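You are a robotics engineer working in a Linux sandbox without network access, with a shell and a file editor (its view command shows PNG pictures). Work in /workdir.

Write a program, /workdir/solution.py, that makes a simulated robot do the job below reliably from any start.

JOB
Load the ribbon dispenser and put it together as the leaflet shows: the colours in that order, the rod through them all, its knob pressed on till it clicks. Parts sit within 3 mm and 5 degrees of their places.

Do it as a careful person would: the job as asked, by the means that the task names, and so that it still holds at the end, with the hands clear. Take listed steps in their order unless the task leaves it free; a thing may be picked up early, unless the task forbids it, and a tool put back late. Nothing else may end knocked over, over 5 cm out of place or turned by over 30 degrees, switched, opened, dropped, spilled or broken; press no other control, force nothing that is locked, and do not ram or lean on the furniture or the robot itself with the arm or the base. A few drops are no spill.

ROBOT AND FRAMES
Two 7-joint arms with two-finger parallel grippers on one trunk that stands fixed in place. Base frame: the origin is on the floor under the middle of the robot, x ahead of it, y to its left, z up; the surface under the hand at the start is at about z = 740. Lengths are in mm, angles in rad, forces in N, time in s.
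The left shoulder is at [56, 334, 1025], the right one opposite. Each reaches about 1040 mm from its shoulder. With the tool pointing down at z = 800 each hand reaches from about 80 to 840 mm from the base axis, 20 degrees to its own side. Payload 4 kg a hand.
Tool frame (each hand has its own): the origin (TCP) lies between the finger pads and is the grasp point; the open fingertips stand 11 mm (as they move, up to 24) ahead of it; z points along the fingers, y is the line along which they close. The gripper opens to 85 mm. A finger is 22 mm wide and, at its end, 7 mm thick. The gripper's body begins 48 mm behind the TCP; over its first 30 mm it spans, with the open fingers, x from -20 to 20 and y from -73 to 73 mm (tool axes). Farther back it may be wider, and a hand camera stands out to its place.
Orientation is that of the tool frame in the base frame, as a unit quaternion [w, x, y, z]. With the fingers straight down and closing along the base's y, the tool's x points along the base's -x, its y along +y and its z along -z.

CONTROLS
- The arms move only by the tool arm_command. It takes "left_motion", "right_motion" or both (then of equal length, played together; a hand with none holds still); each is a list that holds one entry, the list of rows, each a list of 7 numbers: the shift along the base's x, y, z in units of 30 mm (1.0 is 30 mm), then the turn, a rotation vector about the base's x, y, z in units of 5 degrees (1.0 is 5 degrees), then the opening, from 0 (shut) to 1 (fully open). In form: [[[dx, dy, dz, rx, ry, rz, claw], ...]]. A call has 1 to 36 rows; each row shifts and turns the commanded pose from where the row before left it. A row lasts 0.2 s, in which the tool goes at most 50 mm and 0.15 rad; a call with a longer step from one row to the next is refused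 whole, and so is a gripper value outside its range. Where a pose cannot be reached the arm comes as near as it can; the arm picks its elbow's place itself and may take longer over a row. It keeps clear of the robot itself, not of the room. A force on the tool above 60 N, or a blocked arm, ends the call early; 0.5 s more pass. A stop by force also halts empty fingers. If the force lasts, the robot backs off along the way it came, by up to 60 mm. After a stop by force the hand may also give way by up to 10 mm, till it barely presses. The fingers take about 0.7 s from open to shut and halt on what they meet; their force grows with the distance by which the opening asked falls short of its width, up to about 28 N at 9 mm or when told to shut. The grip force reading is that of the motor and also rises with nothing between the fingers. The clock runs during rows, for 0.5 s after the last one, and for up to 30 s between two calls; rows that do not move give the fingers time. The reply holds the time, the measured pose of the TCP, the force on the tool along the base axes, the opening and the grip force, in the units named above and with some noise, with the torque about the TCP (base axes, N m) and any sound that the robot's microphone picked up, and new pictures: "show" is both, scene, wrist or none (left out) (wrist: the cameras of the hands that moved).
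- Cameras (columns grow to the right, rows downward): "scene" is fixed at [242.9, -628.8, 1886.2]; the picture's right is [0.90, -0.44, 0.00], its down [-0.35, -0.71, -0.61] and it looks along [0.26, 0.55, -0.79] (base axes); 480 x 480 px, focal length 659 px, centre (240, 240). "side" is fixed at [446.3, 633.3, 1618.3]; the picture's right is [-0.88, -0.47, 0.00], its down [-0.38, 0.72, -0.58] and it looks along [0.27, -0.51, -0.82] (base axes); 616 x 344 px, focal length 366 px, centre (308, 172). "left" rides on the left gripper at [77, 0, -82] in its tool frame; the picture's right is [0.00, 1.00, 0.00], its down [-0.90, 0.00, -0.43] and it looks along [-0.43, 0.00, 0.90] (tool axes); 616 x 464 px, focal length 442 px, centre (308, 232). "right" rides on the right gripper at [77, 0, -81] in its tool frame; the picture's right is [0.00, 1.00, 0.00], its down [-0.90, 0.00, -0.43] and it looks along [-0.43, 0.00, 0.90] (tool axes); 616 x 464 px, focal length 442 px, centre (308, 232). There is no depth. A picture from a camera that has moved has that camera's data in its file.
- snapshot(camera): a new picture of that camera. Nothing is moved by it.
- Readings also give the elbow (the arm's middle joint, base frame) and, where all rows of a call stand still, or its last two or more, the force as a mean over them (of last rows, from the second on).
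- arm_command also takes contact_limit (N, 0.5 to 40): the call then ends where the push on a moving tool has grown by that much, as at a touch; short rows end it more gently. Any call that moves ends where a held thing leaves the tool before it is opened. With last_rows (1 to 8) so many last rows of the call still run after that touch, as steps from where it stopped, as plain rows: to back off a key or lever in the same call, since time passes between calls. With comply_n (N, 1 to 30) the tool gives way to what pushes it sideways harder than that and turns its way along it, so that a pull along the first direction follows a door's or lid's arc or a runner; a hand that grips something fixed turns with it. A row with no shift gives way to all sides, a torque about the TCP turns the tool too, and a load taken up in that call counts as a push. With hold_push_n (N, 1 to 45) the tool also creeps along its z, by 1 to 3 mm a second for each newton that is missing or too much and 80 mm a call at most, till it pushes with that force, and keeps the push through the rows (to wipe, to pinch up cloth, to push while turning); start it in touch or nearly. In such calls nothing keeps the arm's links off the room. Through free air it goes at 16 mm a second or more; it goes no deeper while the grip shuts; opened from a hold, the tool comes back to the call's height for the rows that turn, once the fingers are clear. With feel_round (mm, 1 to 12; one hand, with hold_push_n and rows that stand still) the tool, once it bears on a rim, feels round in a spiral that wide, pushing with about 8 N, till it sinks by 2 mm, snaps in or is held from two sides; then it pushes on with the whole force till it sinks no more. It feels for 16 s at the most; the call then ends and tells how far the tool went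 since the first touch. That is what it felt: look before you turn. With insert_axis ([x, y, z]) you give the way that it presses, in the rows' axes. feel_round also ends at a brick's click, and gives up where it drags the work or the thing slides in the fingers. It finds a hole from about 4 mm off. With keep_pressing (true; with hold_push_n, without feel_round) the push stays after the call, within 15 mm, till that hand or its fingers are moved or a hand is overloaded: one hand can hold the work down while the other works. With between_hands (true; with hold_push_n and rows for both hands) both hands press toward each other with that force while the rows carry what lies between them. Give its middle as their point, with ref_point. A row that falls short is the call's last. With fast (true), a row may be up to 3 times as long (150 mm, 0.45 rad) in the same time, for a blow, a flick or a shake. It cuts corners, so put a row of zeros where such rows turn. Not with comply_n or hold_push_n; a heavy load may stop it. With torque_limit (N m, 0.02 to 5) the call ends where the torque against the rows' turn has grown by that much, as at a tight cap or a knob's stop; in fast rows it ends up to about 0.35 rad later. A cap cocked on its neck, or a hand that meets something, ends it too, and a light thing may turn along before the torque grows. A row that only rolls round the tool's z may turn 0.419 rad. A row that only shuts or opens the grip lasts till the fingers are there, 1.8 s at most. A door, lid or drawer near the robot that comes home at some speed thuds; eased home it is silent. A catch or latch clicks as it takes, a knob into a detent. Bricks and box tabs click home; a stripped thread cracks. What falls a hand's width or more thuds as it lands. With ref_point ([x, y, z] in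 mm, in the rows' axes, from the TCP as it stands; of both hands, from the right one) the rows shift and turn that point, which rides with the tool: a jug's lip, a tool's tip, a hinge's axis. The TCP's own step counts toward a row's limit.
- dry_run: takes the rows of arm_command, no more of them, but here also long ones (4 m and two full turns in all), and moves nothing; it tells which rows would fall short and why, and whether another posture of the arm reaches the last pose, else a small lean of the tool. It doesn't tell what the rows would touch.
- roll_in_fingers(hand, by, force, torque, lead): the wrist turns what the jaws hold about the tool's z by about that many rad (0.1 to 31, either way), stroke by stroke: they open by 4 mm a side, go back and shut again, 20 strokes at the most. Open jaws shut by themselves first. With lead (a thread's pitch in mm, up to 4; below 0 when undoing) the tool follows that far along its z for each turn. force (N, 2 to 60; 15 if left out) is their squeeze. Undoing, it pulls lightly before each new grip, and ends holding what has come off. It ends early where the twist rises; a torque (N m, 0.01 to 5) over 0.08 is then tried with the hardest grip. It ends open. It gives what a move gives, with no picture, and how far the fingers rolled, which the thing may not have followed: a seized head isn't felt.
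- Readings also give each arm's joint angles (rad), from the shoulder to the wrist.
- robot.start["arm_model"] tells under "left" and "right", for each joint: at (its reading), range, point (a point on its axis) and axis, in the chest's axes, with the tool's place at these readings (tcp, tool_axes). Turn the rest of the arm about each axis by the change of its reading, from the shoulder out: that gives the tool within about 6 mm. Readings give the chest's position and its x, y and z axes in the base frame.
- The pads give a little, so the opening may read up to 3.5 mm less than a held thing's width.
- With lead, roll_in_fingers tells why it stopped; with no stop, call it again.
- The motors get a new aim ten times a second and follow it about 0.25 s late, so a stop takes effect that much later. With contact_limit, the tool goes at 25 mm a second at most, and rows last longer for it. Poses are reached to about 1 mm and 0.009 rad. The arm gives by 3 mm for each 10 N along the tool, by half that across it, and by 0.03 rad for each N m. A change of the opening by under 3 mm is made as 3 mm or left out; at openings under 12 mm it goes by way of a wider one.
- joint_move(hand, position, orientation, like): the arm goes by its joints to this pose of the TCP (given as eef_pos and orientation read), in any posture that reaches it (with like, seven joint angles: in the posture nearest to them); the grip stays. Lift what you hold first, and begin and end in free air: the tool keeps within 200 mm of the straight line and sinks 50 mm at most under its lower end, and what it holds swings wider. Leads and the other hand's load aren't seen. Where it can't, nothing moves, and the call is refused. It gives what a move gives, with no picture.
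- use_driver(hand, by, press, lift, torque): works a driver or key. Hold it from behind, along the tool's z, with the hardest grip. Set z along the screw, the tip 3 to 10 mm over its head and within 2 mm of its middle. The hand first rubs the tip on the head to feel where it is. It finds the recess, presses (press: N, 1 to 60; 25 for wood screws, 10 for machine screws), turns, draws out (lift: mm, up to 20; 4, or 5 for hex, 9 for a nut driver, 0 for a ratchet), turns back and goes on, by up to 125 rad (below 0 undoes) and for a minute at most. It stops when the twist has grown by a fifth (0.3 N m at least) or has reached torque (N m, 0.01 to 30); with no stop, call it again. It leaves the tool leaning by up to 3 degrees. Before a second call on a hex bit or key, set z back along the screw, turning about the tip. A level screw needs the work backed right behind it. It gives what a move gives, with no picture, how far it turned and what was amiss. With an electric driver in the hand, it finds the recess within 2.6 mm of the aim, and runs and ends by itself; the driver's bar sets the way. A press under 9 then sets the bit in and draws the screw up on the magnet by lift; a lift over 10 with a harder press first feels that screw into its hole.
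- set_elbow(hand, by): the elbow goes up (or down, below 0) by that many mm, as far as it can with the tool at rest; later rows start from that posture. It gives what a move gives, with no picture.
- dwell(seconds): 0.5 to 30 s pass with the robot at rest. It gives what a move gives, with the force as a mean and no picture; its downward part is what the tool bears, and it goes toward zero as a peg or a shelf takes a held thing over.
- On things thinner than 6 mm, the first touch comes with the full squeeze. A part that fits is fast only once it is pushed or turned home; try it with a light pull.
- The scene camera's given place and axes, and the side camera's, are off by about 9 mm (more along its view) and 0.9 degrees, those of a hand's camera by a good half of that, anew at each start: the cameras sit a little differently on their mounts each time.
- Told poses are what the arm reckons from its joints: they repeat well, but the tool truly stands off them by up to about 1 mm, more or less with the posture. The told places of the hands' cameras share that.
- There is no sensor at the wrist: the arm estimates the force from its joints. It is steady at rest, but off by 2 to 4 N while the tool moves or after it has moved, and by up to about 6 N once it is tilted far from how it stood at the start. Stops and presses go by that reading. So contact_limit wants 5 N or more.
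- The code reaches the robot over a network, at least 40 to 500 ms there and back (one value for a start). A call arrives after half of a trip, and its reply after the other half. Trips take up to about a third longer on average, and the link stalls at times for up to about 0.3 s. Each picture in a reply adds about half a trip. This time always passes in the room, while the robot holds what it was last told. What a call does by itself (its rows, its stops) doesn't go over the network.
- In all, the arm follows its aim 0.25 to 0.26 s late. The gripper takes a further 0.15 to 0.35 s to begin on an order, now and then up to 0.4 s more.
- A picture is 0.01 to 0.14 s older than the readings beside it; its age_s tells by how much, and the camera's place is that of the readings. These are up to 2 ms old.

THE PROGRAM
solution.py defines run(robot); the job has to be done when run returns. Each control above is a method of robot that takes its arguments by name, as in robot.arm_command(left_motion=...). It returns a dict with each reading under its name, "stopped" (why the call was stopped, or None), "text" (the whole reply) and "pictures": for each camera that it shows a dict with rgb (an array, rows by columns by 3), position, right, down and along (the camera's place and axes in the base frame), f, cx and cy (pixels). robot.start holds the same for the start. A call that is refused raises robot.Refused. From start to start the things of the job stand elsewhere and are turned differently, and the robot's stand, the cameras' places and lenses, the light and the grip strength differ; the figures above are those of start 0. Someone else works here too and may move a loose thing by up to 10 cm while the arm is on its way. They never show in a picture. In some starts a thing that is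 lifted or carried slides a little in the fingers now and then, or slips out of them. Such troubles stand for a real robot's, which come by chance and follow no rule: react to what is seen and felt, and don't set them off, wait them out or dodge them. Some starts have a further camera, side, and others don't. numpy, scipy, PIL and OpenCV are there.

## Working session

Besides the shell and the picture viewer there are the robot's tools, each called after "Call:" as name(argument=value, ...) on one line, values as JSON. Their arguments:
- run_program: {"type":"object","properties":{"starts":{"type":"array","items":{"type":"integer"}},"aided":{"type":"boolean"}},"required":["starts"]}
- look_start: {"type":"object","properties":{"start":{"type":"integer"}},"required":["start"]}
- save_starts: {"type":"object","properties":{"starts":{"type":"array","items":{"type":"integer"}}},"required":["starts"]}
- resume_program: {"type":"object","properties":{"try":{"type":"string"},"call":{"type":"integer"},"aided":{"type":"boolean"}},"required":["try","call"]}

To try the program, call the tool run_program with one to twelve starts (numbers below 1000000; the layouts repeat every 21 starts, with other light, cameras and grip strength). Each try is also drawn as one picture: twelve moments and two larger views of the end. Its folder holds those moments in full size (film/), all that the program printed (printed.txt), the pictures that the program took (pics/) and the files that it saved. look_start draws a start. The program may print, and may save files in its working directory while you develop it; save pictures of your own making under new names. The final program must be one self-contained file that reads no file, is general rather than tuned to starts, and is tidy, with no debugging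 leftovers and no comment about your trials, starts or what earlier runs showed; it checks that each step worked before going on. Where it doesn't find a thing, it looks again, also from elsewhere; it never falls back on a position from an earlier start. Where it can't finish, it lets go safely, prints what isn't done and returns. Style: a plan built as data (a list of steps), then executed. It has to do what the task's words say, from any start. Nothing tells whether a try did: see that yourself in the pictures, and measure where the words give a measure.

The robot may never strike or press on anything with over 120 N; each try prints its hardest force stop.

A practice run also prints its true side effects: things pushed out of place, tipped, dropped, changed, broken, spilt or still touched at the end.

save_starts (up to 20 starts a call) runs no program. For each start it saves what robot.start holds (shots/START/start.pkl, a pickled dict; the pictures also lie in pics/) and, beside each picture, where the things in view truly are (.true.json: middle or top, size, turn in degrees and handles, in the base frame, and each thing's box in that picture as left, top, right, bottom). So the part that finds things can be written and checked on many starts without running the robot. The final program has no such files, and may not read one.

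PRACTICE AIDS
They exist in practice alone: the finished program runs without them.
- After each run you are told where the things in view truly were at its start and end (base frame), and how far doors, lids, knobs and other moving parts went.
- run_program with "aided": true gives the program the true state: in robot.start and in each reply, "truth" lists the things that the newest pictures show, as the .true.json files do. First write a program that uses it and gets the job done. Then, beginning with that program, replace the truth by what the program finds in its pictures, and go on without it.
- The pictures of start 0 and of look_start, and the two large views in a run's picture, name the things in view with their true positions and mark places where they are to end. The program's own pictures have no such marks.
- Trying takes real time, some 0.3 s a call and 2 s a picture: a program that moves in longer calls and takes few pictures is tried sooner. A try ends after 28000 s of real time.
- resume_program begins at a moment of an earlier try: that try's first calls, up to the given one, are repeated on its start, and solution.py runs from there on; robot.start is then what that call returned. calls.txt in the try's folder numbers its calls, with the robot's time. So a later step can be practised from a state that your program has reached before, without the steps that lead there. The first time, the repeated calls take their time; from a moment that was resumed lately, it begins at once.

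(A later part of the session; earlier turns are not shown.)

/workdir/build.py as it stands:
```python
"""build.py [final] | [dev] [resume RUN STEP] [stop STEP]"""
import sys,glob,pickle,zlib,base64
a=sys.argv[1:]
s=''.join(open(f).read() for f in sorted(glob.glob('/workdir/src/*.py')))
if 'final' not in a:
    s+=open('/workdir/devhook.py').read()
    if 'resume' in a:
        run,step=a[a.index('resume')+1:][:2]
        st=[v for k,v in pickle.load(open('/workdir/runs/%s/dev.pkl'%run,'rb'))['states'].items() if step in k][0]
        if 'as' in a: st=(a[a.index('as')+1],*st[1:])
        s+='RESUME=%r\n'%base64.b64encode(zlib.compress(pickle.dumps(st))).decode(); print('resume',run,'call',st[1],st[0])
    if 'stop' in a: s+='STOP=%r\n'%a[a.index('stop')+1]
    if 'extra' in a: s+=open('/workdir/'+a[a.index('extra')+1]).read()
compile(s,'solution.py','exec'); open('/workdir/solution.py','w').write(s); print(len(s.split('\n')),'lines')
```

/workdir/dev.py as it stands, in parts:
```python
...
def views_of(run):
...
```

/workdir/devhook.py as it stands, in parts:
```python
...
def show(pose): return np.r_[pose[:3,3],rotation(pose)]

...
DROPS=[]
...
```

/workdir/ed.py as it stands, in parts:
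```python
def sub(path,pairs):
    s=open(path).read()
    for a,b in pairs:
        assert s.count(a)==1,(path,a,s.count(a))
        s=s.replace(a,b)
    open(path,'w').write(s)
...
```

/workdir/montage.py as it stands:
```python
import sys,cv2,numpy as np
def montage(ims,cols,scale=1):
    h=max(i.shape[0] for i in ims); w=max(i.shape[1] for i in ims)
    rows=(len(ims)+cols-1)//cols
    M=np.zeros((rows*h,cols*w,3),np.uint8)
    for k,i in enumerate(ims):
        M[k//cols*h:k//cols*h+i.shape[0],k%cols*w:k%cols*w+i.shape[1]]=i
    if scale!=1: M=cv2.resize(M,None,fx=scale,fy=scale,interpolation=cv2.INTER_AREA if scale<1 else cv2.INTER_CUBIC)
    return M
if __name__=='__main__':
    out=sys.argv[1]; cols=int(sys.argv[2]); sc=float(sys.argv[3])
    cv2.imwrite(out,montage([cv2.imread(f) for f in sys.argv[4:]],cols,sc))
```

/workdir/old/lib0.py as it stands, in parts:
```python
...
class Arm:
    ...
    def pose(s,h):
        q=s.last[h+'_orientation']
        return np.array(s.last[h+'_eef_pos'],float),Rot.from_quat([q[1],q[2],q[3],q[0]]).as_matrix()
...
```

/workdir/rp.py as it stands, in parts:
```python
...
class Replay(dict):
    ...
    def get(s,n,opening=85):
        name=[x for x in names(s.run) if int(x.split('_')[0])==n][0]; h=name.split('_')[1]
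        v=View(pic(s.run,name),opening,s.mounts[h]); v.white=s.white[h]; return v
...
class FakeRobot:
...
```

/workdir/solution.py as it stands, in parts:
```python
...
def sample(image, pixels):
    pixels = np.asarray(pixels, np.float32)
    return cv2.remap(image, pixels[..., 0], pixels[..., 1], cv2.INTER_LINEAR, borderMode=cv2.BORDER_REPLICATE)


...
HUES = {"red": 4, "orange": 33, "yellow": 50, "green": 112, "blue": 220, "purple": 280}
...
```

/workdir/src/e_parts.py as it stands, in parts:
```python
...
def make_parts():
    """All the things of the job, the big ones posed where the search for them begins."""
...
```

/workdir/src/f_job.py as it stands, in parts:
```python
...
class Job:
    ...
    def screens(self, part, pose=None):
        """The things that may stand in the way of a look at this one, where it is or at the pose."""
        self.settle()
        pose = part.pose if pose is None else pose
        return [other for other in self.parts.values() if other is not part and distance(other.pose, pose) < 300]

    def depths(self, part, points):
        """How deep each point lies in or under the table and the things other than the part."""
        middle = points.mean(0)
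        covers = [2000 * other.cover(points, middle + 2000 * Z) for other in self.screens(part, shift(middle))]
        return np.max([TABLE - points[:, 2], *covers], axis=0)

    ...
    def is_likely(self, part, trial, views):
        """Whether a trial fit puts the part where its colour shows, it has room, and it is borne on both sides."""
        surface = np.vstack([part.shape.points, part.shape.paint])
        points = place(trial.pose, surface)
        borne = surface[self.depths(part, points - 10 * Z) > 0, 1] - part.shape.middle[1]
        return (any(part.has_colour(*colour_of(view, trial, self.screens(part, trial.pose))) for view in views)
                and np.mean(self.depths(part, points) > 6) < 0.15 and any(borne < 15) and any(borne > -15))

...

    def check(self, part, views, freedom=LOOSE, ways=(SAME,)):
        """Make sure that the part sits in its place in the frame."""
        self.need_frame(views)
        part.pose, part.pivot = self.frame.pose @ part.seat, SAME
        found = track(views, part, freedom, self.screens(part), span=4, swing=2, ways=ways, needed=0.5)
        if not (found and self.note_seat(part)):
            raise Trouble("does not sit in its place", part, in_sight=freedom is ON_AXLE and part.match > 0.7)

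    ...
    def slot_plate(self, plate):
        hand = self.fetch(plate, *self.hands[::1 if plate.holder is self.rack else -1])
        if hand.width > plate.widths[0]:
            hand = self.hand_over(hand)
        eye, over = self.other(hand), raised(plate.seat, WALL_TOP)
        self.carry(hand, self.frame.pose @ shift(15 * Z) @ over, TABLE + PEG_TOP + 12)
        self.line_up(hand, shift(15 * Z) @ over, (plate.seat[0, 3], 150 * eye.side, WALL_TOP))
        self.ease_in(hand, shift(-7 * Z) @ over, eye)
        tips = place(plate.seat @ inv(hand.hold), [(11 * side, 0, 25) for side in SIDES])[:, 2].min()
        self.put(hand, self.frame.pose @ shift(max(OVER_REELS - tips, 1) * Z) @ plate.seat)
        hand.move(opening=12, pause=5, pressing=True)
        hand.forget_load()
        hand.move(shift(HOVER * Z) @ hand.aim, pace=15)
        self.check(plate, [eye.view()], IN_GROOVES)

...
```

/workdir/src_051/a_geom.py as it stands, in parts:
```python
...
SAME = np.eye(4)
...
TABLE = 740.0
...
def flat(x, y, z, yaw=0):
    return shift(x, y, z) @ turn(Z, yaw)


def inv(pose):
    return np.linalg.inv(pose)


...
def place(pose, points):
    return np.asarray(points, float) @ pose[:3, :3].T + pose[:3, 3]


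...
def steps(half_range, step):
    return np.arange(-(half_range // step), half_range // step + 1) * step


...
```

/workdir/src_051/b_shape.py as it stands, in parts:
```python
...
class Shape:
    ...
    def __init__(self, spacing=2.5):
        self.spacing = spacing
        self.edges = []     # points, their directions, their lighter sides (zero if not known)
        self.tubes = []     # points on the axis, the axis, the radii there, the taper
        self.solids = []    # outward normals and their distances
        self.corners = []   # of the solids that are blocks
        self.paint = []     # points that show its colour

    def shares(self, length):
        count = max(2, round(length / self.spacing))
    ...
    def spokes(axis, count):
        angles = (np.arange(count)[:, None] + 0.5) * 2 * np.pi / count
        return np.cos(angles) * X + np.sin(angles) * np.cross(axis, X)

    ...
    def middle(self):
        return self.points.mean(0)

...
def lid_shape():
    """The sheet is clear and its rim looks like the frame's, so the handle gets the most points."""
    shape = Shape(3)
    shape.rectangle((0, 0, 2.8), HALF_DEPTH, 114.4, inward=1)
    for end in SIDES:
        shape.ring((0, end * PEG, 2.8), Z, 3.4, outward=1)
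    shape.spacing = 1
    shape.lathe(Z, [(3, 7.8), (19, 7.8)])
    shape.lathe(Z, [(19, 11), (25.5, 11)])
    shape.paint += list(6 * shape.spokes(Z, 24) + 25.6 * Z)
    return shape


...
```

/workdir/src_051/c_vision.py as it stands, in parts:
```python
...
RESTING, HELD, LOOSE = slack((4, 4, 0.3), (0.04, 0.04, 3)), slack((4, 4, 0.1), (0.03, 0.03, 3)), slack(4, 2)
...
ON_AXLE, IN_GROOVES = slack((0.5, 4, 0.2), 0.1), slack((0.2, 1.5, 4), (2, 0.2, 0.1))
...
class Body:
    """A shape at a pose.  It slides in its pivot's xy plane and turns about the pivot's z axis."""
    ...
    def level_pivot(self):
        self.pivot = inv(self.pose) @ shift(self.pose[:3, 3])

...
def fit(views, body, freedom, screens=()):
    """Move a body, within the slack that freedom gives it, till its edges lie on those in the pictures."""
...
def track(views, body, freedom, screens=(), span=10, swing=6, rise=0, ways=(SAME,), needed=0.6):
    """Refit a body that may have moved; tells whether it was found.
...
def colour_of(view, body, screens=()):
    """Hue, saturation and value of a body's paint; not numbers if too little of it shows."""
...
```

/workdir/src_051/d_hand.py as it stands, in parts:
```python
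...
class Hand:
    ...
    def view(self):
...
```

```bash
cd /workdir && python - <<'E'
from ed import sub
sub('src/f_job.py',[("def check(self, part, views, freedom=LOOSE, ways=(SAME,)):","def check(self, part, views, freedom=LOOSE, ways=(SAME,), needed=0.5):"),
("span=4, swing=2, ways=ways, needed=0.5)","span=4, swing=2, ways=ways, needed=needed)"),
("self.check(plate, [eye.view()], IN_GROOVES)","self.check(plate, [eye.view()], IN_GROOVES, needed=0.7)")])
E
cat > t41.py <<'E'
from rp import *
R=Replay('051_start46')
P=make_parts(); b=P['board']; lid=P['lid']
for n in (20,288,309,381):
    b.pose=flat(762,-182,TABLE,2); print(n,track([R[n]],b,RESTING,span=40,swing=10,needed=0.3),b.match,show(b.pose))
lid.pose=b.pose@lid.home; lid.level_pivot(); print(track([R.get(377,40)],lid,RESTING,span=10,needed=0.3),lid.match,show(inv(b.pose@lid.home)@lid.pose))
E
python t41.py
```

```text
20 True 1.0 [ 762.54 -179.58  739.18   -0.02   -0.01    2.15]
288 True 1.0 [ 764.78 -180.03  739.62    0.02   -0.      2.17]
309 True 0.6298342541436464 [ 795.14 -192.26  739.99   -0.     -0.     -1.7 ]
381 True 0.5518518518518518 [ 794.94 -146.91  739.19    0.01    0.02   -1.87]
True 0.4006734006734007 [ 2.05 -2.36 -0.28 -0.   -0.   -0.27]
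```

```bash
cd /workdir && diff -r src_051 src; python build.py final && awk 'length>120' solution.py | wc -l
```

```text
diff -r src_051/e_parts.py src/e_parts.py
8c8
< BLACK, WHITE, WOOD = ((0, 0, 0), (360, 0.24, 0.62)), ((0, 0, 0.5), (360, 0.3, 9)), ((25, 0.12, 0.4), (52, 0.7, 9))
---
> BLACK, WHITE, WOOD = ((0, 0, 0), (360, 0.24, 0.62)), ((0, 0, 0.5), (360, 0.3, 9)), ((30, 0.12, 0.4), (52, 0.7, 9))
106c106
<                    seat=shift(GROOVE, 0, FLOOR)),
---
>                    seat=shift(GROOVE, 0, FLOOR + 1)),
diff -r src_051/f_job.py src/f_job.py
90,94c90,93
<     def make_out(self, part, views, pose, shifts, needed):
<         """Fit a part that may lie askew near the pose; tells whether some likely fit is good enough."""
<         poses, measure = tumbles(part.shape, pose, part.play), with_colour(views, part.has_colour)
<         guesses = [pose, *search(views, part.shape, poses, shifts, 14, 5, measure)]
<         trials = [Body(part.shape, guess) for guess in guesses]
---
>     def make_out(self, part, views, guesses, shifts, needed):
>         """Fit a part at the guesses and lying askew near the first; tells whether some likely fit is good enough."""
>         poses, measure = tumbles(part.shape, guesses[0], part.play), with_colour(views, part.has_colour)
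>         trials = [Body(part.shape, pose) for pose in guesses + search(views, part.shape, poses, shifts, 14, 5, measure)]
114c113
<             return self.make_out(part, views, part.pose, grid(7, 2.3, 7), 0.6)
---
>             return self.make_out(part, views, [part.pose, self.frame.pose @ part.seat], grid(7, 2.3, 7), 0.6)
127c126
<                 if self.make_out(part, [view], pose, shifts, 0.5) and self.confirm(part):
---
>                 if self.make_out(part, [view], [pose], shifts, 0.5) and self.confirm(part):
189c188
<     def check(self, part, views, freedom=LOOSE, ways=(SAME,)):
---
>     def check(self, part, views, freedom=LOOSE, ways=(SAME,), needed=0.5):
193c192
<         found = track(views, part, freedom, self.screens(part), span=4, swing=2, ways=ways, needed=0.5)
---
>         found = track(views, part, freedom, self.screens(part), span=4, swing=2, ways=ways, needed=needed)
550c549
<         eye, over = self.other(hand), shift((WALL_TOP - FLOOR) * Z) @ plate.seat
---
>         eye, over = self.other(hand), raised(plate.seat, WALL_TOP)
559c558
<         self.check(plate, [eye.view()], IN_GROOVES)
---
>         self.check(plate, [eye.view()], IN_GROOVES, needed=0.7)
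1653 lines
0
```

```bash
cd /workdir && cat x.py x3.py; a=runs/050_start41/pics; fs=$(ls $a/*.png | tail -32 | head -24); echo $fs | tr ' ' '\n' | xargs -n1 basename | tr '\n' ' '; python montage.py v/k.png 6 0.42 $fs
```

```text
import random as _r
_run2=run
def run(robot):
    g=_r.Random(int(np.sum(np.asarray(robot.start['pictures']['scene']['rgb'],np.int64)))+1)
    for n in ['guide','guide','panel',g.choice(['frame',g.choice(list(HUES)),'rod','knob','lid'])]:
        DROPS.append([n,round(g.uniform(-0.6,1),2),g.choice((0,1)) if n=='knob' else 0])
    print('DROPS',DROPS)
    _run2(robot)

import random as _r
_run2=run; _mp=make_plan; _PUSH={}
def _shove(job,side,dx,dy,dyaw):
    hand=job.use(job.left if side>0 else job.right); g=job.frame.pose@aim((20,108*side,71),0,0,24)
    hand.travel(backed(g,30),opening=17); hand.move(g,pace=6,contact_limit=10); hand.grip(0)
    hand.move(shift(dx,dy,0)@about(job.frame.pose,turn(Z,dyaw))@hand.aim,pace=6,pressing=True)
    hand.grip(17); hand.move(shift(0,0,70)@hand.aim,pressing=True); log('SHOVED',side,dx,dy,dyaw)
def make_plan(job):
    def wrap(name,f):
        def g(*a):
            for k in list(_PUSH):
                if k in name: _shove(job,*_PUSH.pop(k))
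            return f(*a)
        return g
    return [(s[0],wrap(s[0],s[1]),*s[2:]) for s in _mp(job)]
def run(robot):
    g=_r.Random(int(np.sum(np.asarray(robot.start['pictures']['scene']['rgb'],np.int64)))+2)
    for k in (g.choice(['orange','green','purple','thread']),g.choice(['press the knob','in the guide','back panel','lid on'])):
        s=-1 if not _PUSH else 1
        _PUSH[k]=(g.choice((1,-1)),round(s*g.uniform(15,50)),round(g.uniform(-45,45)),round(g.uniform(-10,10)))
    for n in [g.choice(list(HUES)),g.choice(['rod','knob','lid','panel'])]:
        DROPS.append([n,round(g.uniform(-0.6,1),2),g.choice((0,1)) if n=='knob' else 0])
    print('PUSH',_PUSH,'DROPS',DROPS)
    _run2(robot)
186_left.png 212_left.png 215_right.png 222_left.png 226_left.png 229_left.png 234_left.png 237_left.png 244_left.png 247_left.png 256_right.png 260_left.png 262_left.png 269_left.png 276_left.png 279_left.png 281_left.png 284_right.png 292_left.png 301_right.png 306_right.png 309_right.png 311_right.png 314_right.png 
```

View /workdir/v/k.png

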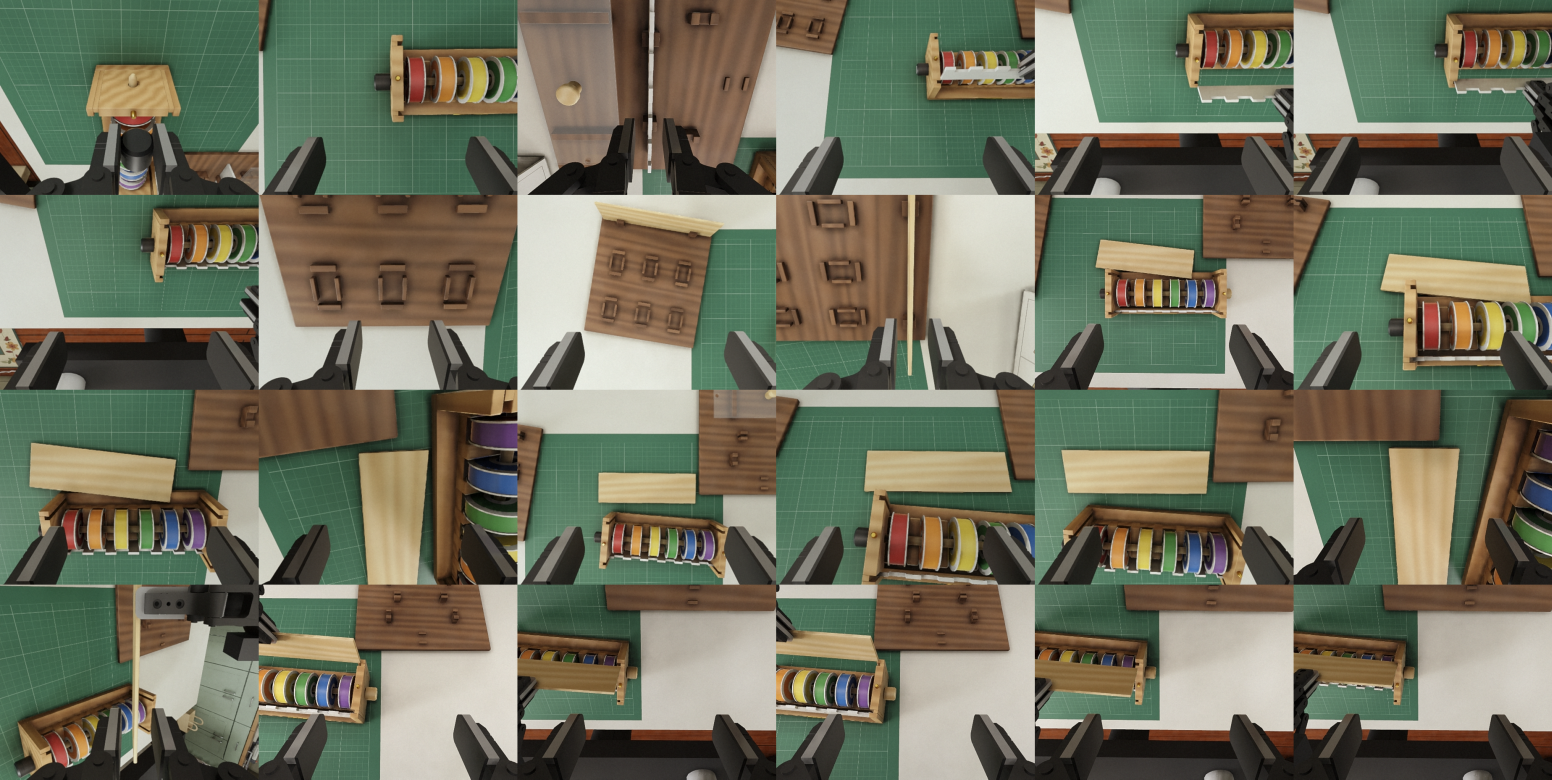

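```bash
cd /workdir && cp solution.py final_052.py && cat > x4.py <<'E'

import random as _r
_run2=run
def run(robot):
    g=_r.Random(int(np.sum(np.asarray(robot.start['pictures']['scene']['rgb'],np.int64)))+3)
    for n in ['rod','panel','lid']:
        DROPS.append([n,round(g.uniform(-0.6,0.9),2),0])
    print('DROPS',DROPS)
    _run2(robot)
E
python build.py extra x4.py
```

```text
1784 lines
```

Call:
run_program(starts=[46,36,41,44,50,52])

```text
start 46: the program ran to its end; ended at 891 s after 362 calls; force stops 0; side effects: none; picture: runs/052_start46/film.png
truly, at the start (base frame, mm): dispenser frame middle [749.0, 155.0, 782.0], turned -66.0 degrees; ribbon reel middle [741.0, 469.0, 777.0], turned 175.0 degrees; ribbon reel middle [644.0, 412.0, 777.0], turned 175.0 degrees; ribbon reel middle [735.0, 404.0, 777.0], turned 175.0 degrees; ribbon reel middle [655.0, 542.0, 777.0], turned 175.0 degrees; ribbon reel middle [747.0, 533.0, 777.0], turned 175.0 degrees; ribbon reel middle [649.0, 477.0, 777.0], turned 175.0 degrees; back panel middle [824.0, 461.0, 781.0], turned -95.0 degrees; notched guide middle [758.0, -182.0, 766.0], turned -88.0 degrees; reel rod middle [708.0, -183.0, 764.0], turned 2.0 degrees; dispenser lid middle [841.0, -179.0, 773.0], turned -88.0 degrees; end knob middle [657.0, -185.0, 759.0], turned -178.0 degrees; reel rack middle [724.0, 470.0, 752.0], turned -95.0 degrees
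truly, at the end (base frame, mm): dispenser frame middle [494.0, -7.0, 782.0], turned -89.0 degrees; ribbon reel middle [494.0, 79.0, 781.0], turned -179.0 degrees; ribbon reel middle [494.0, 45.0, 781.0], turned -179.0 degrees; ribbon reel middle [494.0, 10.0, 781.0], turned -179.0 degrees; ribbon reel middle [494.0, -24.0, 781.0], turned -179.0 degrees; ribbon reel middle [496.0, -58.0, 781.0], turned -179.0 degrees; ribbon reel middle [496.0, -92.0, 781.0], turned -179.0 degrees; back panel middle [531.0, -6.0, 785.0], turned -89.0 degrees; notched guide middle [458.0, -8.0, 770.0], turned -89.0 degrees; reel rod middle [494.0, -11.0, 780.0], turned -179.0 degrees; dispenser lid middle [495.0, -7.0, 831.0], turned -89.0 degrees; end knob middle [492.0, 118.0, 780.0], turned -179.0 degrees; reel rack middle [722.0, 469.0, 752.0], turned -95.0 degrees
truly, parts that move: brown shipping carton back bottom flap turns from 90 (shut) to 0 (open) degrees: 0 at the start, 0 to 0 on the way, 0 at the end; brown shipping carton left bottom flap turns from 90 (shut) to 0 (open) degrees: 0 at the start, 0 to 0 on the way, 0 at the end
DROPS [['rod', 0.03, 0], ['panel', 0.19, 0], ['lid', 0.83, 0]]
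[p28 c122] thread the rod: the rod was dropped on purpose at 0.03
[p51 c248] slot in the back panel: the panel was dropped on purpose at 0.19
[p55 c259] slot in the back panel: the panel is not free to be gripped
[p59 c273] slot in the back panel: the panel is not between the fingers
[p72 c328] put the lid on: the lid was dropped on purpose at 0.83
The dispenser is loaded and put together.
calls 362 pics 80 clock 891 real 1186

start 36: the program ran to its end; ended at 774 s after 332 calls; force stops 0; side effects: none; picture: runs/052_start36/film.png
truly, at the start (base frame, mm): dispenser frame middle [656.0, 69.0, 782.0], turned -93.0 degrees; ribbon reel middle [693.0, 347.0, 777.0], turned -174.0 degrees; ribbon reel middle [608.0, 272.0, 777.0], turned -174.0 degrees; ribbon reel middle [700.0, 282.0, 777.0], turned -174.0 degrees; ribbon reel middle [594.0, 401.0, 777.0], turned -174.0 degrees; ribbon reel middle [685.0, 411.0, 777.0], turned -174.0 degrees; ribbon reel middle [601.0, 336.0, 777.0], turned -174.0 degrees; back panel middle [775.0, 356.0, 781.0], turned -84.0 degrees; notched guide middle [707.0, -261.0, 766.0], turned -92.0 degrees; reel rod middle [658.0, -260.0, 764.0], turned -2.0 degrees; dispenser lid middle [790.0, -263.0, 773.0], turned -92.0 degrees; end knob middle [607.0, -258.0, 759.0], turned 178.0 degrees; reel rack middle [676.0, 345.0, 752.0], turned -84.0 degrees; rod board middle [712.0, -261.0, 752.0], turned -92.0 degrees
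truly, at the end (base frame, mm): dispenser frame middle [501.0, -3.0, 782.0], turned -90.0 degrees; ribbon reel middle [502.0, 81.0, 781.0], turned 180.0 degrees; ribbon reel middle [502.0, 47.0, 781.0], turned 0.0 degrees; ribbon reel middle [502.0, 14.0, 781.0], turned 0.0 degrees; ribbon reel middle [502.0, -20.0, 781.0], turned 0.0 degrees; ribbon reel middle [501.0, -54.0, 781.0], turned 180.0 degrees; ribbon reel middle [500.0, -88.0, 781.0], turned 0.0 degrees; back panel middle [538.0, -3.0, 785.0], turned 90.0 degrees; notched guide middle [464.0, -3.0, 770.0], turned -90.0 degrees; reel rod middle [500.0, -6.0, 780.0], turned 0.0 degrees; dispenser lid middle [501.0, -2.0, 831.0], turned -90.0 degrees; end knob middle [501.0, 122.0, 780.0], turned 0.0 degrees; reel rack middle [677.0, 343.0, 752.0], turned -84.0 degrees; rod board middle [713.0, -261.0, 752.0], turned -92.0 degrees
DROPS [['rod', -0.23, 0], ['panel', -0.41, 0], ['lid', 0.03, 0]]
[p30 c117] thread the rod: the rod was dropped on purpose at -0.23
[p50 c228] slot in the back panel: the panel was dropped on purpose at -0.41
[p54 c242] slot in the back panel: the panel slipped out of the fingers
[p64 c279] put the rack back: the rack is not where it was
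[p68 c298] put the lid on: the lid was dropped on purpose at 0.03
The dispenser is loaded and put together.
calls 332 pics 76 clock 774 real 984

start 41: the program ran to its end; ended at 1439 s after 556 calls; force stops 0; side effects: none; picture: runs/052_start41/film.png
truly, at the start (base frame, mm): dispenser frame middle [657.0, 69.0, 782.0], turned -72.0 degrees; ribbon reel middle [704.0, 383.0, 777.0], turned 170.0 degrees; ribbon reel middle [602.0, 335.0, 777.0], turned 170.0 degrees; ribbon reel middle [693.0, 319.0, 777.0], turned 170.0 degrees; ribbon reel middle [625.0, 463.0, 777.0], turned 170.0 degrees; ribbon reel middle [715.0, 447.0, 777.0], turned 170.0 degrees; ribbon reel middle [613.0, 399.0, 777.0], turned 170.0 degrees; back panel middle [786.0, 369.0, 781.0], turned -100.0 degrees; notched guide middle [705.0, -225.0, 766.0], turned -90.0 degrees; reel rod middle [656.0, -225.0, 764.0], turned 0.0 degrees; dispenser lid middle [788.0, -225.0, 773.0], turned -90.0 degrees; end knob middle [605.0, -225.0, 759.0], turned 180.0 degrees; rod board middle [710.0, -225.0, 752.0], turned -90.0 degrees; reel rack middle [687.0, 386.0, 752.0], turned -100.0 degrees
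truly, at the end (base frame, mm): dispenser frame middle [500.0, -1.0, 782.0], turned -91.0 degrees; ribbon reel middle [502.0, 84.0, 781.0], turned -1.0 degrees; ribbon reel middle [501.0, 49.0, 781.0], turned 179.0 degrees; ribbon reel middle [501.0, 16.0, 781.0], turned 179.0 degrees; ribbon reel middle [501.0, -18.0, 781.0], turned 179.0 degrees; ribbon reel middle [500.0, -52.0, 781.0], turned 179.0 degrees; ribbon reel middle [499.0, -86.0, 781.0], turned -1.0 degrees; back panel middle [537.0, -1.0, 785.0], turned -91.0 degrees; notched guide middle [464.0, -2.0, 770.0], turned 89.0 degrees; reel rod middle [499.0, -5.0, 780.0], turned -1.0 degrees; dispenser lid middle [661.0, -127.0, 774.0], turned -89.0 degrees; end knob middle [502.0, 124.0, 780.0], turned -1.0 degrees; reel rack middle [687.0, 386.0, 752.0], turned -100.0 degrees; rod board middle [709.0, -225.0, 752.0], turned -90.0 degrees; cross board middle [850.0, 515.0, 587.0], turned -90.0 degrees
DROPS [['rod', 0.35, 0], ['panel', -0.54, 0], ['lid', 0.49, 0]]
[p29 c121] thread the rod: the rod was dropped on purpose at 0.35
[p41 c179] press the knob on: the knob slipped out of the fingers
[p50 c237] slot in the guide: the guide slipped out of the fingers
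[p61 c278] slot in the back panel: the panel was dropped on purpose at -0.54
[p65 c291] slot in the back panel: the panel slipped out of the fingers
[p76 c332] put the lid on: the lid was dropped on purpose at 0.49
[rec p128 c453] put the lid on: the lid is nowhere to be seen
EXC RuntimeError('too many pictures')
calls 556 pics 171 clock 1439 real 1773

start 44: the program ran to its end; ended at 958 s after 379 calls; force stops 0; side effects: none; picture: runs/052_start44/film.png
truly, at the start (base frame, mm): dispenser frame middle [741.0, 151.0, 782.0], turned -62.0 degrees; ribbon reel middle [745.0, 481.0, 777.0], turned -163.0 degrees; ribbon reel middle [677.0, 391.0, 777.0], turned -163.0 degrees; ribbon reel middle [765.0, 419.0, 777.0], turned -163.0 degrees; ribbon reel middle [638.0, 515.0, 777.0], turned -163.0 degrees; ribbon reel middle [726.0, 543.0, 777.0], turned -163.0 degrees; ribbon reel middle [657.0, 453.0, 777.0], turned -163.0 degrees; back panel middle [824.0, 505.0, 781.0], turned -73.0 degrees; notched guide middle [755.0, -175.0, 766.0], turned -90.0 degrees; reel rod middle [706.0, -175.0, 764.0], turned 0.0 degrees; dispenser lid middle [838.0, -175.0, 773.0], turned -90.0 degrees; end knob middle [655.0, -175.0, 759.0], turned 180.0 degrees; reel rack middle [729.0, 476.0, 752.0], turned -73.0 degrees
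truly, at the end (base frame, mm): dispenser frame middle [503.0, -3.0, 782.0], turned -89.0 degrees; ribbon reel middle [501.0, 83.0, 781.0], turned -179.0 degrees; ribbon reel middle [503.0, 49.0, 781.0], turned -179.0 degrees; ribbon reel middle [502.0, 14.0, 781.0], turned -179.0 degrees; ribbon reel middle [503.0, -20.0, 781.0], turned -180.0 degrees; ribbon reel middle [504.0, -53.0, 781.0], turned -179.0 degrees; ribbon reel middle [504.0, -87.0, 781.0], turned -179.0 degrees; back panel middle [540.0, -2.0, 785.0], turned -89.0 degrees; notched guide middle [466.0, -4.0, 770.0], turned -89.0 degrees; reel rod middle [502.0, -6.0, 780.0], turned 1.0 degrees; dispenser lid middle [503.0, -2.0, 831.0], turned -89.0 degrees; end knob middle [500.0, 122.0, 780.0], turned -179.0 degrees; reel rack middle [729.0, 475.0, 752.0], turned -72.0 degrees
DROPS [['rod', 0.31, 0], ['panel', 0.65, 0], ['lid', 0.21, 0]]
[p28 c122] thread the rod: the rod was dropped on purpose at 0.31
[p50 c238] slot in the back panel: the panel was dropped on purpose at 0.65
[p61 c285] slot in the back panel: the panel caught on the way down
[p73 c345] put the lid on: the lid was dropped on purpose at 0.21
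The dispenser is loaded and put together.
calls 379 pics 81 clock 958 real 1294

start 50: the program ran to its end; ended at 864 s after 318 calls; force stops 0; side effects: none; picture: runs/052_start50/film.png
truly, at the start (base frame, mm): dispenser frame middle [636.0, 54.0, 782.0], turned -87.0 degrees; ribbon reel middle [646.0, 412.0, 777.0], turned 177.0 degrees; ribbon reel middle [550.0, 352.0, 777.0], turned 177.0 degrees; ribbon reel middle [642.0, 347.0, 777.0], turned 177.0 degrees; ribbon reel middle [558.0, 482.0, 777.0], turned 177.0 degrees; ribbon reel middle [650.0, 477.0, 777.0], turned 177.0 degrees; ribbon reel middle [554.0, 417.0, 777.0], turned 177.0 degrees; back panel middle [729.0, 407.0, 781.0], turned -93.0 degrees; notched guide middle [655.0, -225.0, 766.0], turned -90.0 degrees; reel rod middle [606.0, -225.0, 764.0], turned 0.0 degrees; dispenser lid middle [738.0, -225.0, 773.0], turned -90.0 degrees; end knob middle [555.0, -225.0, 759.0], turned 180.0 degrees; rod board middle [660.0, -225.0, 752.0], turned -90.0 degrees; reel rack middle [629.0, 413.0, 752.0], turned -93.0 degrees
truly, at the end (base frame, mm): dispenser frame middle [452.0, -3.0, 782.0], turned -90.0 degrees; ribbon reel middle [452.0, 82.0, 781.0], turned 180.0 degrees; ribbon reel middle [452.0, 48.0, 781.0], turned 180.0 degrees; ribbon reel middle [452.0, 14.0, 781.0], turned 178.0 degrees; ribbon reel middle [453.0, -21.0, 781.0], turned 179.0 degrees; ribbon reel middle [452.0, -55.0, 781.0], turned 0.0 degrees; ribbon reel middle [452.0, -88.0, 781.0], turned 180.0 degrees; back panel middle [488.0, -5.0, 785.0], turned 90.0 degrees; notched guide middle [415.0, -4.0, 770.0], turned -90.0 degrees; reel rod middle [451.0, -8.0, 780.0], turned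 0.0 degrees; dispenser lid middle [452.0, -3.0, 831.0], turned -90.0 degrees; end knob middle [452.0, 121.0, 780.0], turned 0.0 degrees; reel rack middle [630.0, 413.0, 752.0], turned -93.0 degrees; rod board middle [661.0, -225.0, 752.0], turned -90.0 degrees
DROPS [['rod', 0.11, 0], ['panel', 0.59, 0], ['lid', 0.86, 0]]
[p28 c113] thread the rod: the rod was dropped on purpose at 0.11
[p46 c216] slot in the back panel: the panel was dropped on purpose at 0.59
[p67 c284] put the lid on: the lid was dropped on purpose at 0.86
The dispenser is loaded and put together.
calls 318 pics 75 clock 864 real 1120

start 52: the program ran to its end; ended at 890 s after 330 calls; force stops 0; side effects: none; picture: runs/052_start52/film.png
truly, at the start (base frame, mm): dispenser frame middle [651.0, 13.0, 782.0], turned -101.0 degrees; ribbon reel middle [718.0, 319.0, 777.0], turned -175.0 degrees; ribbon reel middle [632.0, 246.0, 777.0], turned -175.0 degrees; ribbon reel middle [724.0, 254.0, 777.0], turned -175.0 degrees; ribbon reel middle [621.0, 376.0, 777.0], turned -175.0 degrees; ribbon reel middle [713.0, 384.0, 777.0], turned -175.0 degrees; ribbon reel middle [627.0, 311.0, 777.0], turned -175.0 degrees; back panel middle [801.0, 326.0, 781.0], turned -85.0 degrees; notched guide middle [705.0, -325.0, 766.0], turned -90.0 degrees; reel rod middle [656.0, -325.0, 764.0], turned 0.0 degrees; dispenser lid middle [788.0, -325.0, 773.0], turned -90.0 degrees; end knob middle [605.0, -325.0, 759.0], turned 180.0 degrees; reel rack middle [701.0, 317.0, 752.0], turned -85.0 degrees; rod board middle [710.0, -325.0, 752.0], turned -90.0 degrees
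truly, at the end (base frame, mm): dispenser frame middle [503.0, -5.0, 782.0], turned -91.0 degrees; ribbon reel middle [505.0, 80.0, 781.0], turned 179.0 degrees; ribbon reel middle [503.0, 45.0, 781.0], turned -1.0 degrees; ribbon reel middle [503.0, 12.0, 781.0], turned -1.0 degrees; ribbon reel middle [503.0, -23.0, 781.0], turned -1.0 degrees; ribbon reel middle [503.0, -57.0, 781.0], turned -1.0 degrees; ribbon reel middle [501.0, -90.0, 781.0], turned 179.0 degrees; back panel middle [540.0, -7.0, 785.0], turned 89.0 degrees; notched guide middle [466.0, -5.0, 770.0], turned -91.0 degrees; reel rod middle [503.0, -9.0, 780.0], turned -1.0 degrees; dispenser lid middle [504.0, -4.0, 831.0], turned -91.0 degrees; end knob middle [505.0, 120.0, 780.0], turned 179.0 degrees; reel rack middle [701.0, 318.0, 752.0], turned -85.0 degrees; rod board middle [710.0, -325.0, 752.0], turned -90.0 degrees
DROPS [['rod', -0.45, 0], ['panel', 0.63, 0], ['lid', 0.7, 0]]
[p28 c119] thread the rod: the rod was dropped on purpose at -0.45
[p48 c230] slot in the back panel: the panel was dropped on purpose at 0.63
[p61 c286] put the lid on: the lid was dropped on purpose at 0.70
The dispenser is loaded and put together.
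calls 330 pics 73 clock 890 real 1079
```

```bash
cd /workdir; cp final_052.py solution.py; awk '/FORCED DROP lid/{f=1} f' runs/052_start41/log.txt | grep -v '^    c' | cut -c1-170 | head -40; a=runs/052_start41; python montage.py v/k.png 3 0.8 $a/f077.jpg $a/f078.jpg $a/f079.jpg $a/f080.jpg $a/f081.jpg $a/f082.jpg
```

```text
FORCED DROP lid 0.49
!! TROUBLE the lid was dropped on purpose at 0.49
== recover put the lid on#332
  view p77 r told [ 76.83   0.11 -81.56] bias [-0.16 -0.17  0.08] off aim [ 0.48 -0.43  0.75  0.32 -0.05  0.37]
  out p77 lid OK m0.72 n351 mid [ 664. -129.  760.] z-row [-0.05  0.28  0.96] yaw 179
  view p78 r told [ 76.83   0.11 -81.56] bias [-0.43 -0.05 -0.04] off aim [ 0.78 -0.55  0.19  0.27 -0.09  0.29]
  view p79 r told [ 76.83   0.11 -81.56] bias [-0.03  0.01 -0.04] off aim [0.8  0.17 0.2  0.23 0.19 0.2 ]
  fit p79 frame OK m0.88 n246 [502.    -0.88 741.55   0.     0.    -0.98] moved [0.94 0.43 1.55 0.   0.   0.05]
  fit p79 lid OK m0.91 n757 [ 662.4  -129.02  761.36    0.78  -16.69 -178.44] moved [ 1.89  0.3  11.49 -5.82 -2.27  1.35]
  out p79 lid FAIL m0.91 n757 mid [ 662. -127.  772.] z-row [-0.01  0.19  0.98] yaw -179
  out p79 lid FAIL m0.15 n214 mid [ 497. -129.  754.] z-row [ 0. -0.  1.] yaw 4
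  out p79 lid FAIL m0.27 n197 mid [ 533. -109.  754.] z-row [ 0. -0.  1.] yaw 2
  out p79 lid FAIL m0.39 n209 mid [533. -69. 754.] z-row [-0.  0.  1.] yaw -87
  view p80 r told [ 76.83   0.11 -81.56] bias [-0.17 -0.12 -0.32] off aim [ 0.63 -0.49  0.41  0.02 -0.05  0.11]
  out p80 lid OK m0.69 n266 mid [ 662. -119.  753.] z-row [-0.08  0.02  1.  ] yaw -0
  view p81 r told [ 76.83   0.11 -81.56] bias [-0.12 -0.17 -0.04] off aim [ 0.66  0.35 -0.38  0.11  0.16  0.1 ]
  view p82 r told [ 76.83   0.11 -81.56] bias [-0.06 -0.19  0.1 ] off aim [ 0.72 -0.5   0.43  0.07  0.14  0.19]
  fit p82 frame OK m0.83 n263 [502.21  -0.93 741.15   0.    -0.01  -1.1 ] moved [ 0.28  0.36  1.15  0.   -0.01 -0.12]
  fit p82 lid OK m0.43 n756 [ 661.74 -127.05  759.81   -4.44    3.15    2.21] moved [-0.39 -8.37 17.05 -5.55 -1.54  2.26]
  out p82 lid FAIL m0.43 n756 mid [ 662. -126.  770.] z-row [-0.06 -0.08  1.  ] yaw 2
  out p82 lid FAIL m0.43 n133 mid [ 492. -124.  754.] z-row [ 0. -0.  1.] yaw -94
  out p82 lid FAIL m0.10 n370 mid [ 657. -157.  870.] z-row [ 0.   -0.01  1.  ] yaw -1
  out p82 lid FAIL m0.22 n212 mid [569. -53. 870.] z-row [ 0.   -0.01  1.  ] yaw -1
  view p83 l told [ 76.75  -0.1  -81.14] bias [-0.23 -0.74  0.11] off aim [ 0.53 -0.43 -0.57 -0.1  -0.02  0.1 ]
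  out p83 lid OK m0.78 n314 mid [ 661. -130.  764.] z-row [0.02 0.1  0.99] yaw -180
  view p84 r told [ 76.83   0.11 -81.56] bias [ 0.35 -0.43  0.06] off aim [-0.8   0.22  0.8  -0.12 -0.08  0.13]
  view p85 r told [ 76.83   0.11 -81.56] bias [-0.28 -0.12 -0.21] off aim [-0.24 -0.02  0.8  -0.08 -0.22  0.18]
  fit p85 frame OK m0.82 n262 [501.98  -0.78 741.19   0.    -0.01  -1.13] moved [-0.18  0.56  1.19  0.   -0.01 -0.03]
  fit p85 lid OK m0.88 n757 [ 662.18 -128.85  761.52    0.58  -16.54 -178.44] moved [-0.95 -1.77  8.42  4.9   1.49  0.31]
  out p85 lid FAIL m0.88 n757 mid [ 662. -127.  772.] z-row [-0.01  0.18  0.98] yaw -179
  out p85 lid FAIL m0.33 n24 mid [496.  10. 754.] z-row [ 0. -0.  1.] yaw -178
  out p85 lid FAIL m0.59 n155 mid [532.  82. 754.] z-row [ 0. -0.  1.] yaw -90
  out p85 lid FAIL m0.21 n78 mid [472.  46. 754.] z-row [-0.  0.  1.] yaw 179
  view p86 r told [ 76.83   0.11 -81.56] bias [0.02 0.22 0.08] off aim [-0.42 -0.62  0.44  0.09  0.28  0.25]
  out p86 lid FAIL m0.22 n196 mid [ 502. -124.  754.] z-row [0. 0. 1.] yaw -94
  out p86 lid FAIL m0.18 n152 mid [526. -92. 754.] z-row [-0. -0.  1.] yaw 4
  out p86 lid FAIL m0.23 n270 mid [ 462. -108.  754.] z-row [0. 0. 1.] yaw 107
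  out p86 lid FAIL m0.17 n133 mid [546. -32. 754.] z-row [0. 0. 1.] yaw -83
  view p87 l told [ 76.75  -0.1  -81.14] bias [-0.91 -0.89 -0.06] off aim [ 0.8  -0.64  0.06 -0.01  0.02  0.24]
  out p87 lid FAIL m0.38 n127 mid [522. 114. 754.] z-row [0. 0. 1.] yaw 177
```

View /workdir/v/k.png

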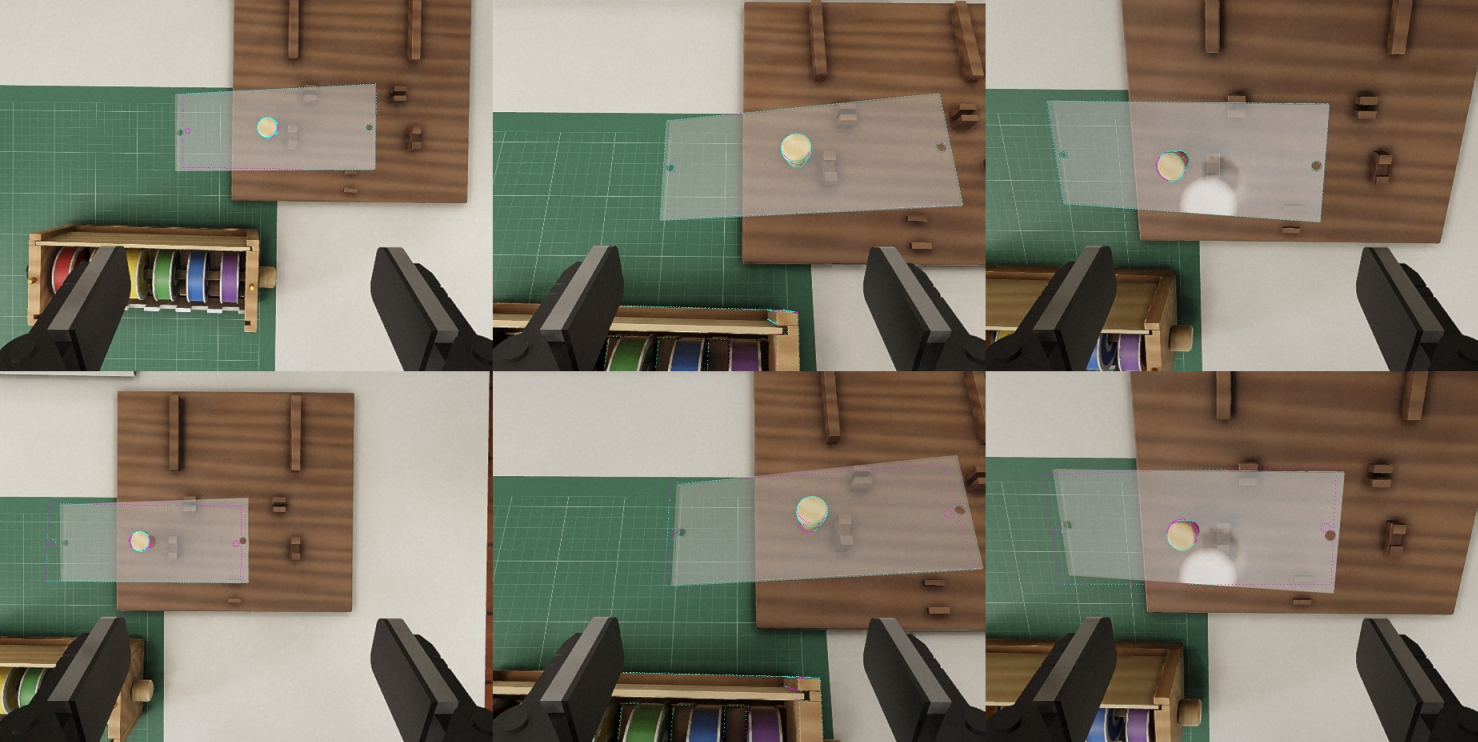

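```bash
cd /workdir && cat > t42.py <<'E'
from rp import *
V=views_of('052_start41')
name=[k for k in V.states if 'lid on#' in k][0]; st=V.states[name][2]
j=Job(FakeRobot())
for n,d in st['parts'].items(): j.parts[n].__dict__.update(d); j.parts[n].on=j.parts.get(d['on'])
p=j.parts['lid']; views=[V[78],V[79]]
t=Body(p.shape,V[79].drawn['lid']); fit(views,t,LOOSE,j.screens(p,t.pose)); print(t.match,show(t.pose))
surface=np.vstack([p.shape.points,p.shape.paint]); pts=place(t.pose,surface)
borne=surface[j.depths(p,pts-10*Z)>0,1]-p.shape.middle[1]
print([colour_of(v,t,j.screens(p,t.pose)) for v in views],np.mean(j.depths(p,pts)>6),borne.min(),borne.max(),j.is_likely(p,t,views))
E
python t42.py
```

```text
0.9101717305151915 [ 662.4  -129.02  761.38    0.77  -16.67 -178.44]
[array([41.53,  0.22,  1.02], dtype=float32), array([41.25,  0.22,  0.95], dtype=float32)] 0.0 -114.4 -37.631578947368425 False
```

```bash
cd /workdir && python - <<'E'
from ed import sub
sub('src/b_shape.py',[('''        self.paint = []     # points that show its colour
''','''        self.paint = []     # points that show its colour
        self.soles = []     # further points that it may rest on
'''),('''    shape.paint += list(6 * shape.spokes(Z, 24) + 25.6 * Z)
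''','''    shape.paint += list(6 * shape.spokes(Z, 24) + 25.6 * Z)
    shape.soles += product(steps(40, 8), steps(104, 8), [0])
''')])
sub('src/f_job.py',[("surface = np.vstack([part.shape.points, part.shape.paint])","surface = np.vstack([part.shape.points, *part.shape.paint, *part.shape.soles])")])
E
sed -i 's/p.shape.points,p.shape.paint\]/p.shape.points,p.shape.paint,p.shape.soles]/' t42.py; python t42.py; python build.py resume 052_start41 'lid on#332'
```

```text
0.9101717305151915 [ 662.4  -129.02  761.38    0.77  -16.67 -178.44]
[array([41.53,  0.22,  1.02], dtype=float32), array([41.25,  0.22,  0.95], dtype=float32)] 0.0 -114.4 31.999999999999996 True
resume 052_start41 call 332 put the lid on#332
1778 lines
```

Call:
resume_program(try="052_start41", call=332)

```text
start 41: the program ran to its end; ended at 857 s after 34 calls; force stops 0; side effects: none; picture: runs/053_start41/film.png
truly, at the start (base frame, mm): dispenser frame middle [657.0, 69.0, 782.0], turned -72.0 degrees; ribbon reel middle [704.0, 383.0, 777.0], turned 170.0 degrees; ribbon reel middle [602.0, 335.0, 777.0], turned 170.0 degrees; ribbon reel middle [693.0, 319.0, 777.0], turned 170.0 degrees; ribbon reel middle [625.0, 463.0, 777.0], turned 170.0 degrees; ribbon reel middle [715.0, 447.0, 777.0], turned 170.0 degrees; ribbon reel middle [613.0, 399.0, 777.0], turned 170.0 degrees; back panel middle [786.0, 369.0, 781.0], turned -100.0 degrees; notched guide middle [705.0, -225.0, 766.0], turned -90.0 degrees; reel rod middle [656.0, -225.0, 764.0], turned 0.0 degrees; dispenser lid middle [788.0, -225.0, 773.0], turned -90.0 degrees; end knob middle [605.0, -225.0, 759.0], turned 180.0 degrees; rod board middle [710.0, -225.0, 752.0], turned -90.0 degrees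; reel rack middle [687.0, 386.0, 752.0], turned -100.0 degrees
truly, at the end (base frame, mm): dispenser frame middle [500.0, -1.0, 782.0], turned -91.0 degrees; ribbon reel middle [502.0, 84.0, 781.0], turned -1.0 degrees; ribbon reel middle [501.0, 49.0, 781.0], turned 179.0 degrees; ribbon reel middle [501.0, 16.0, 781.0], turned 179.0 degrees; ribbon reel middle [501.0, -18.0, 781.0], turned 179.0 degrees; ribbon reel middle [500.0, -52.0, 781.0], turned 179.0 degrees; ribbon reel middle [499.0, -86.0, 781.0], turned -1.0 degrees; back panel middle [537.0, -1.0, 785.0], turned -91.0 degrees; notched guide middle [463.0, -2.0, 770.0], turned 89.0 degrees; reel rod middle [499.0, -5.0, 780.0], turned -1.0 degrees; dispenser lid middle [500.0, -1.0, 831.0], turned -91.0 degrees; end knob middle [502.0, 124.0, 780.0], turned -1.0 degrees; reel rack middle [687.0, 386.0, 752.0], turned -100.0 degrees; rod board middle [709.0, -225.0, 752.0], turned -90.0 degrees
put the lid on: resumed
The dispenser is loaded and put together.
calls 366 pics 8 clock 857 real 72
```

```bash
cd /workdir && python build.py final && cp solution.py final_054.py && cat > x5.py <<'E'

import random as _r
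_run2=run; MAXPICS=140
def run(robot):
    g=_r.Random(int(np.sum(np.asarray(robot.start['pictures']['scene']['rgb'],np.int64)))+4)
    for n in [g.choice(list(HUES)),*g.sample(['frame','rod','knob','guide','panel','lid'],3)]:
        DROPS.append([n,round(g.uniform(-0.7,0.9),2),g.choice((0,1)) if n=='knob' else 0])
    _run2(robot)
E
python build.py extra x5.py
```

```text
1655 lines
1785 lines
```

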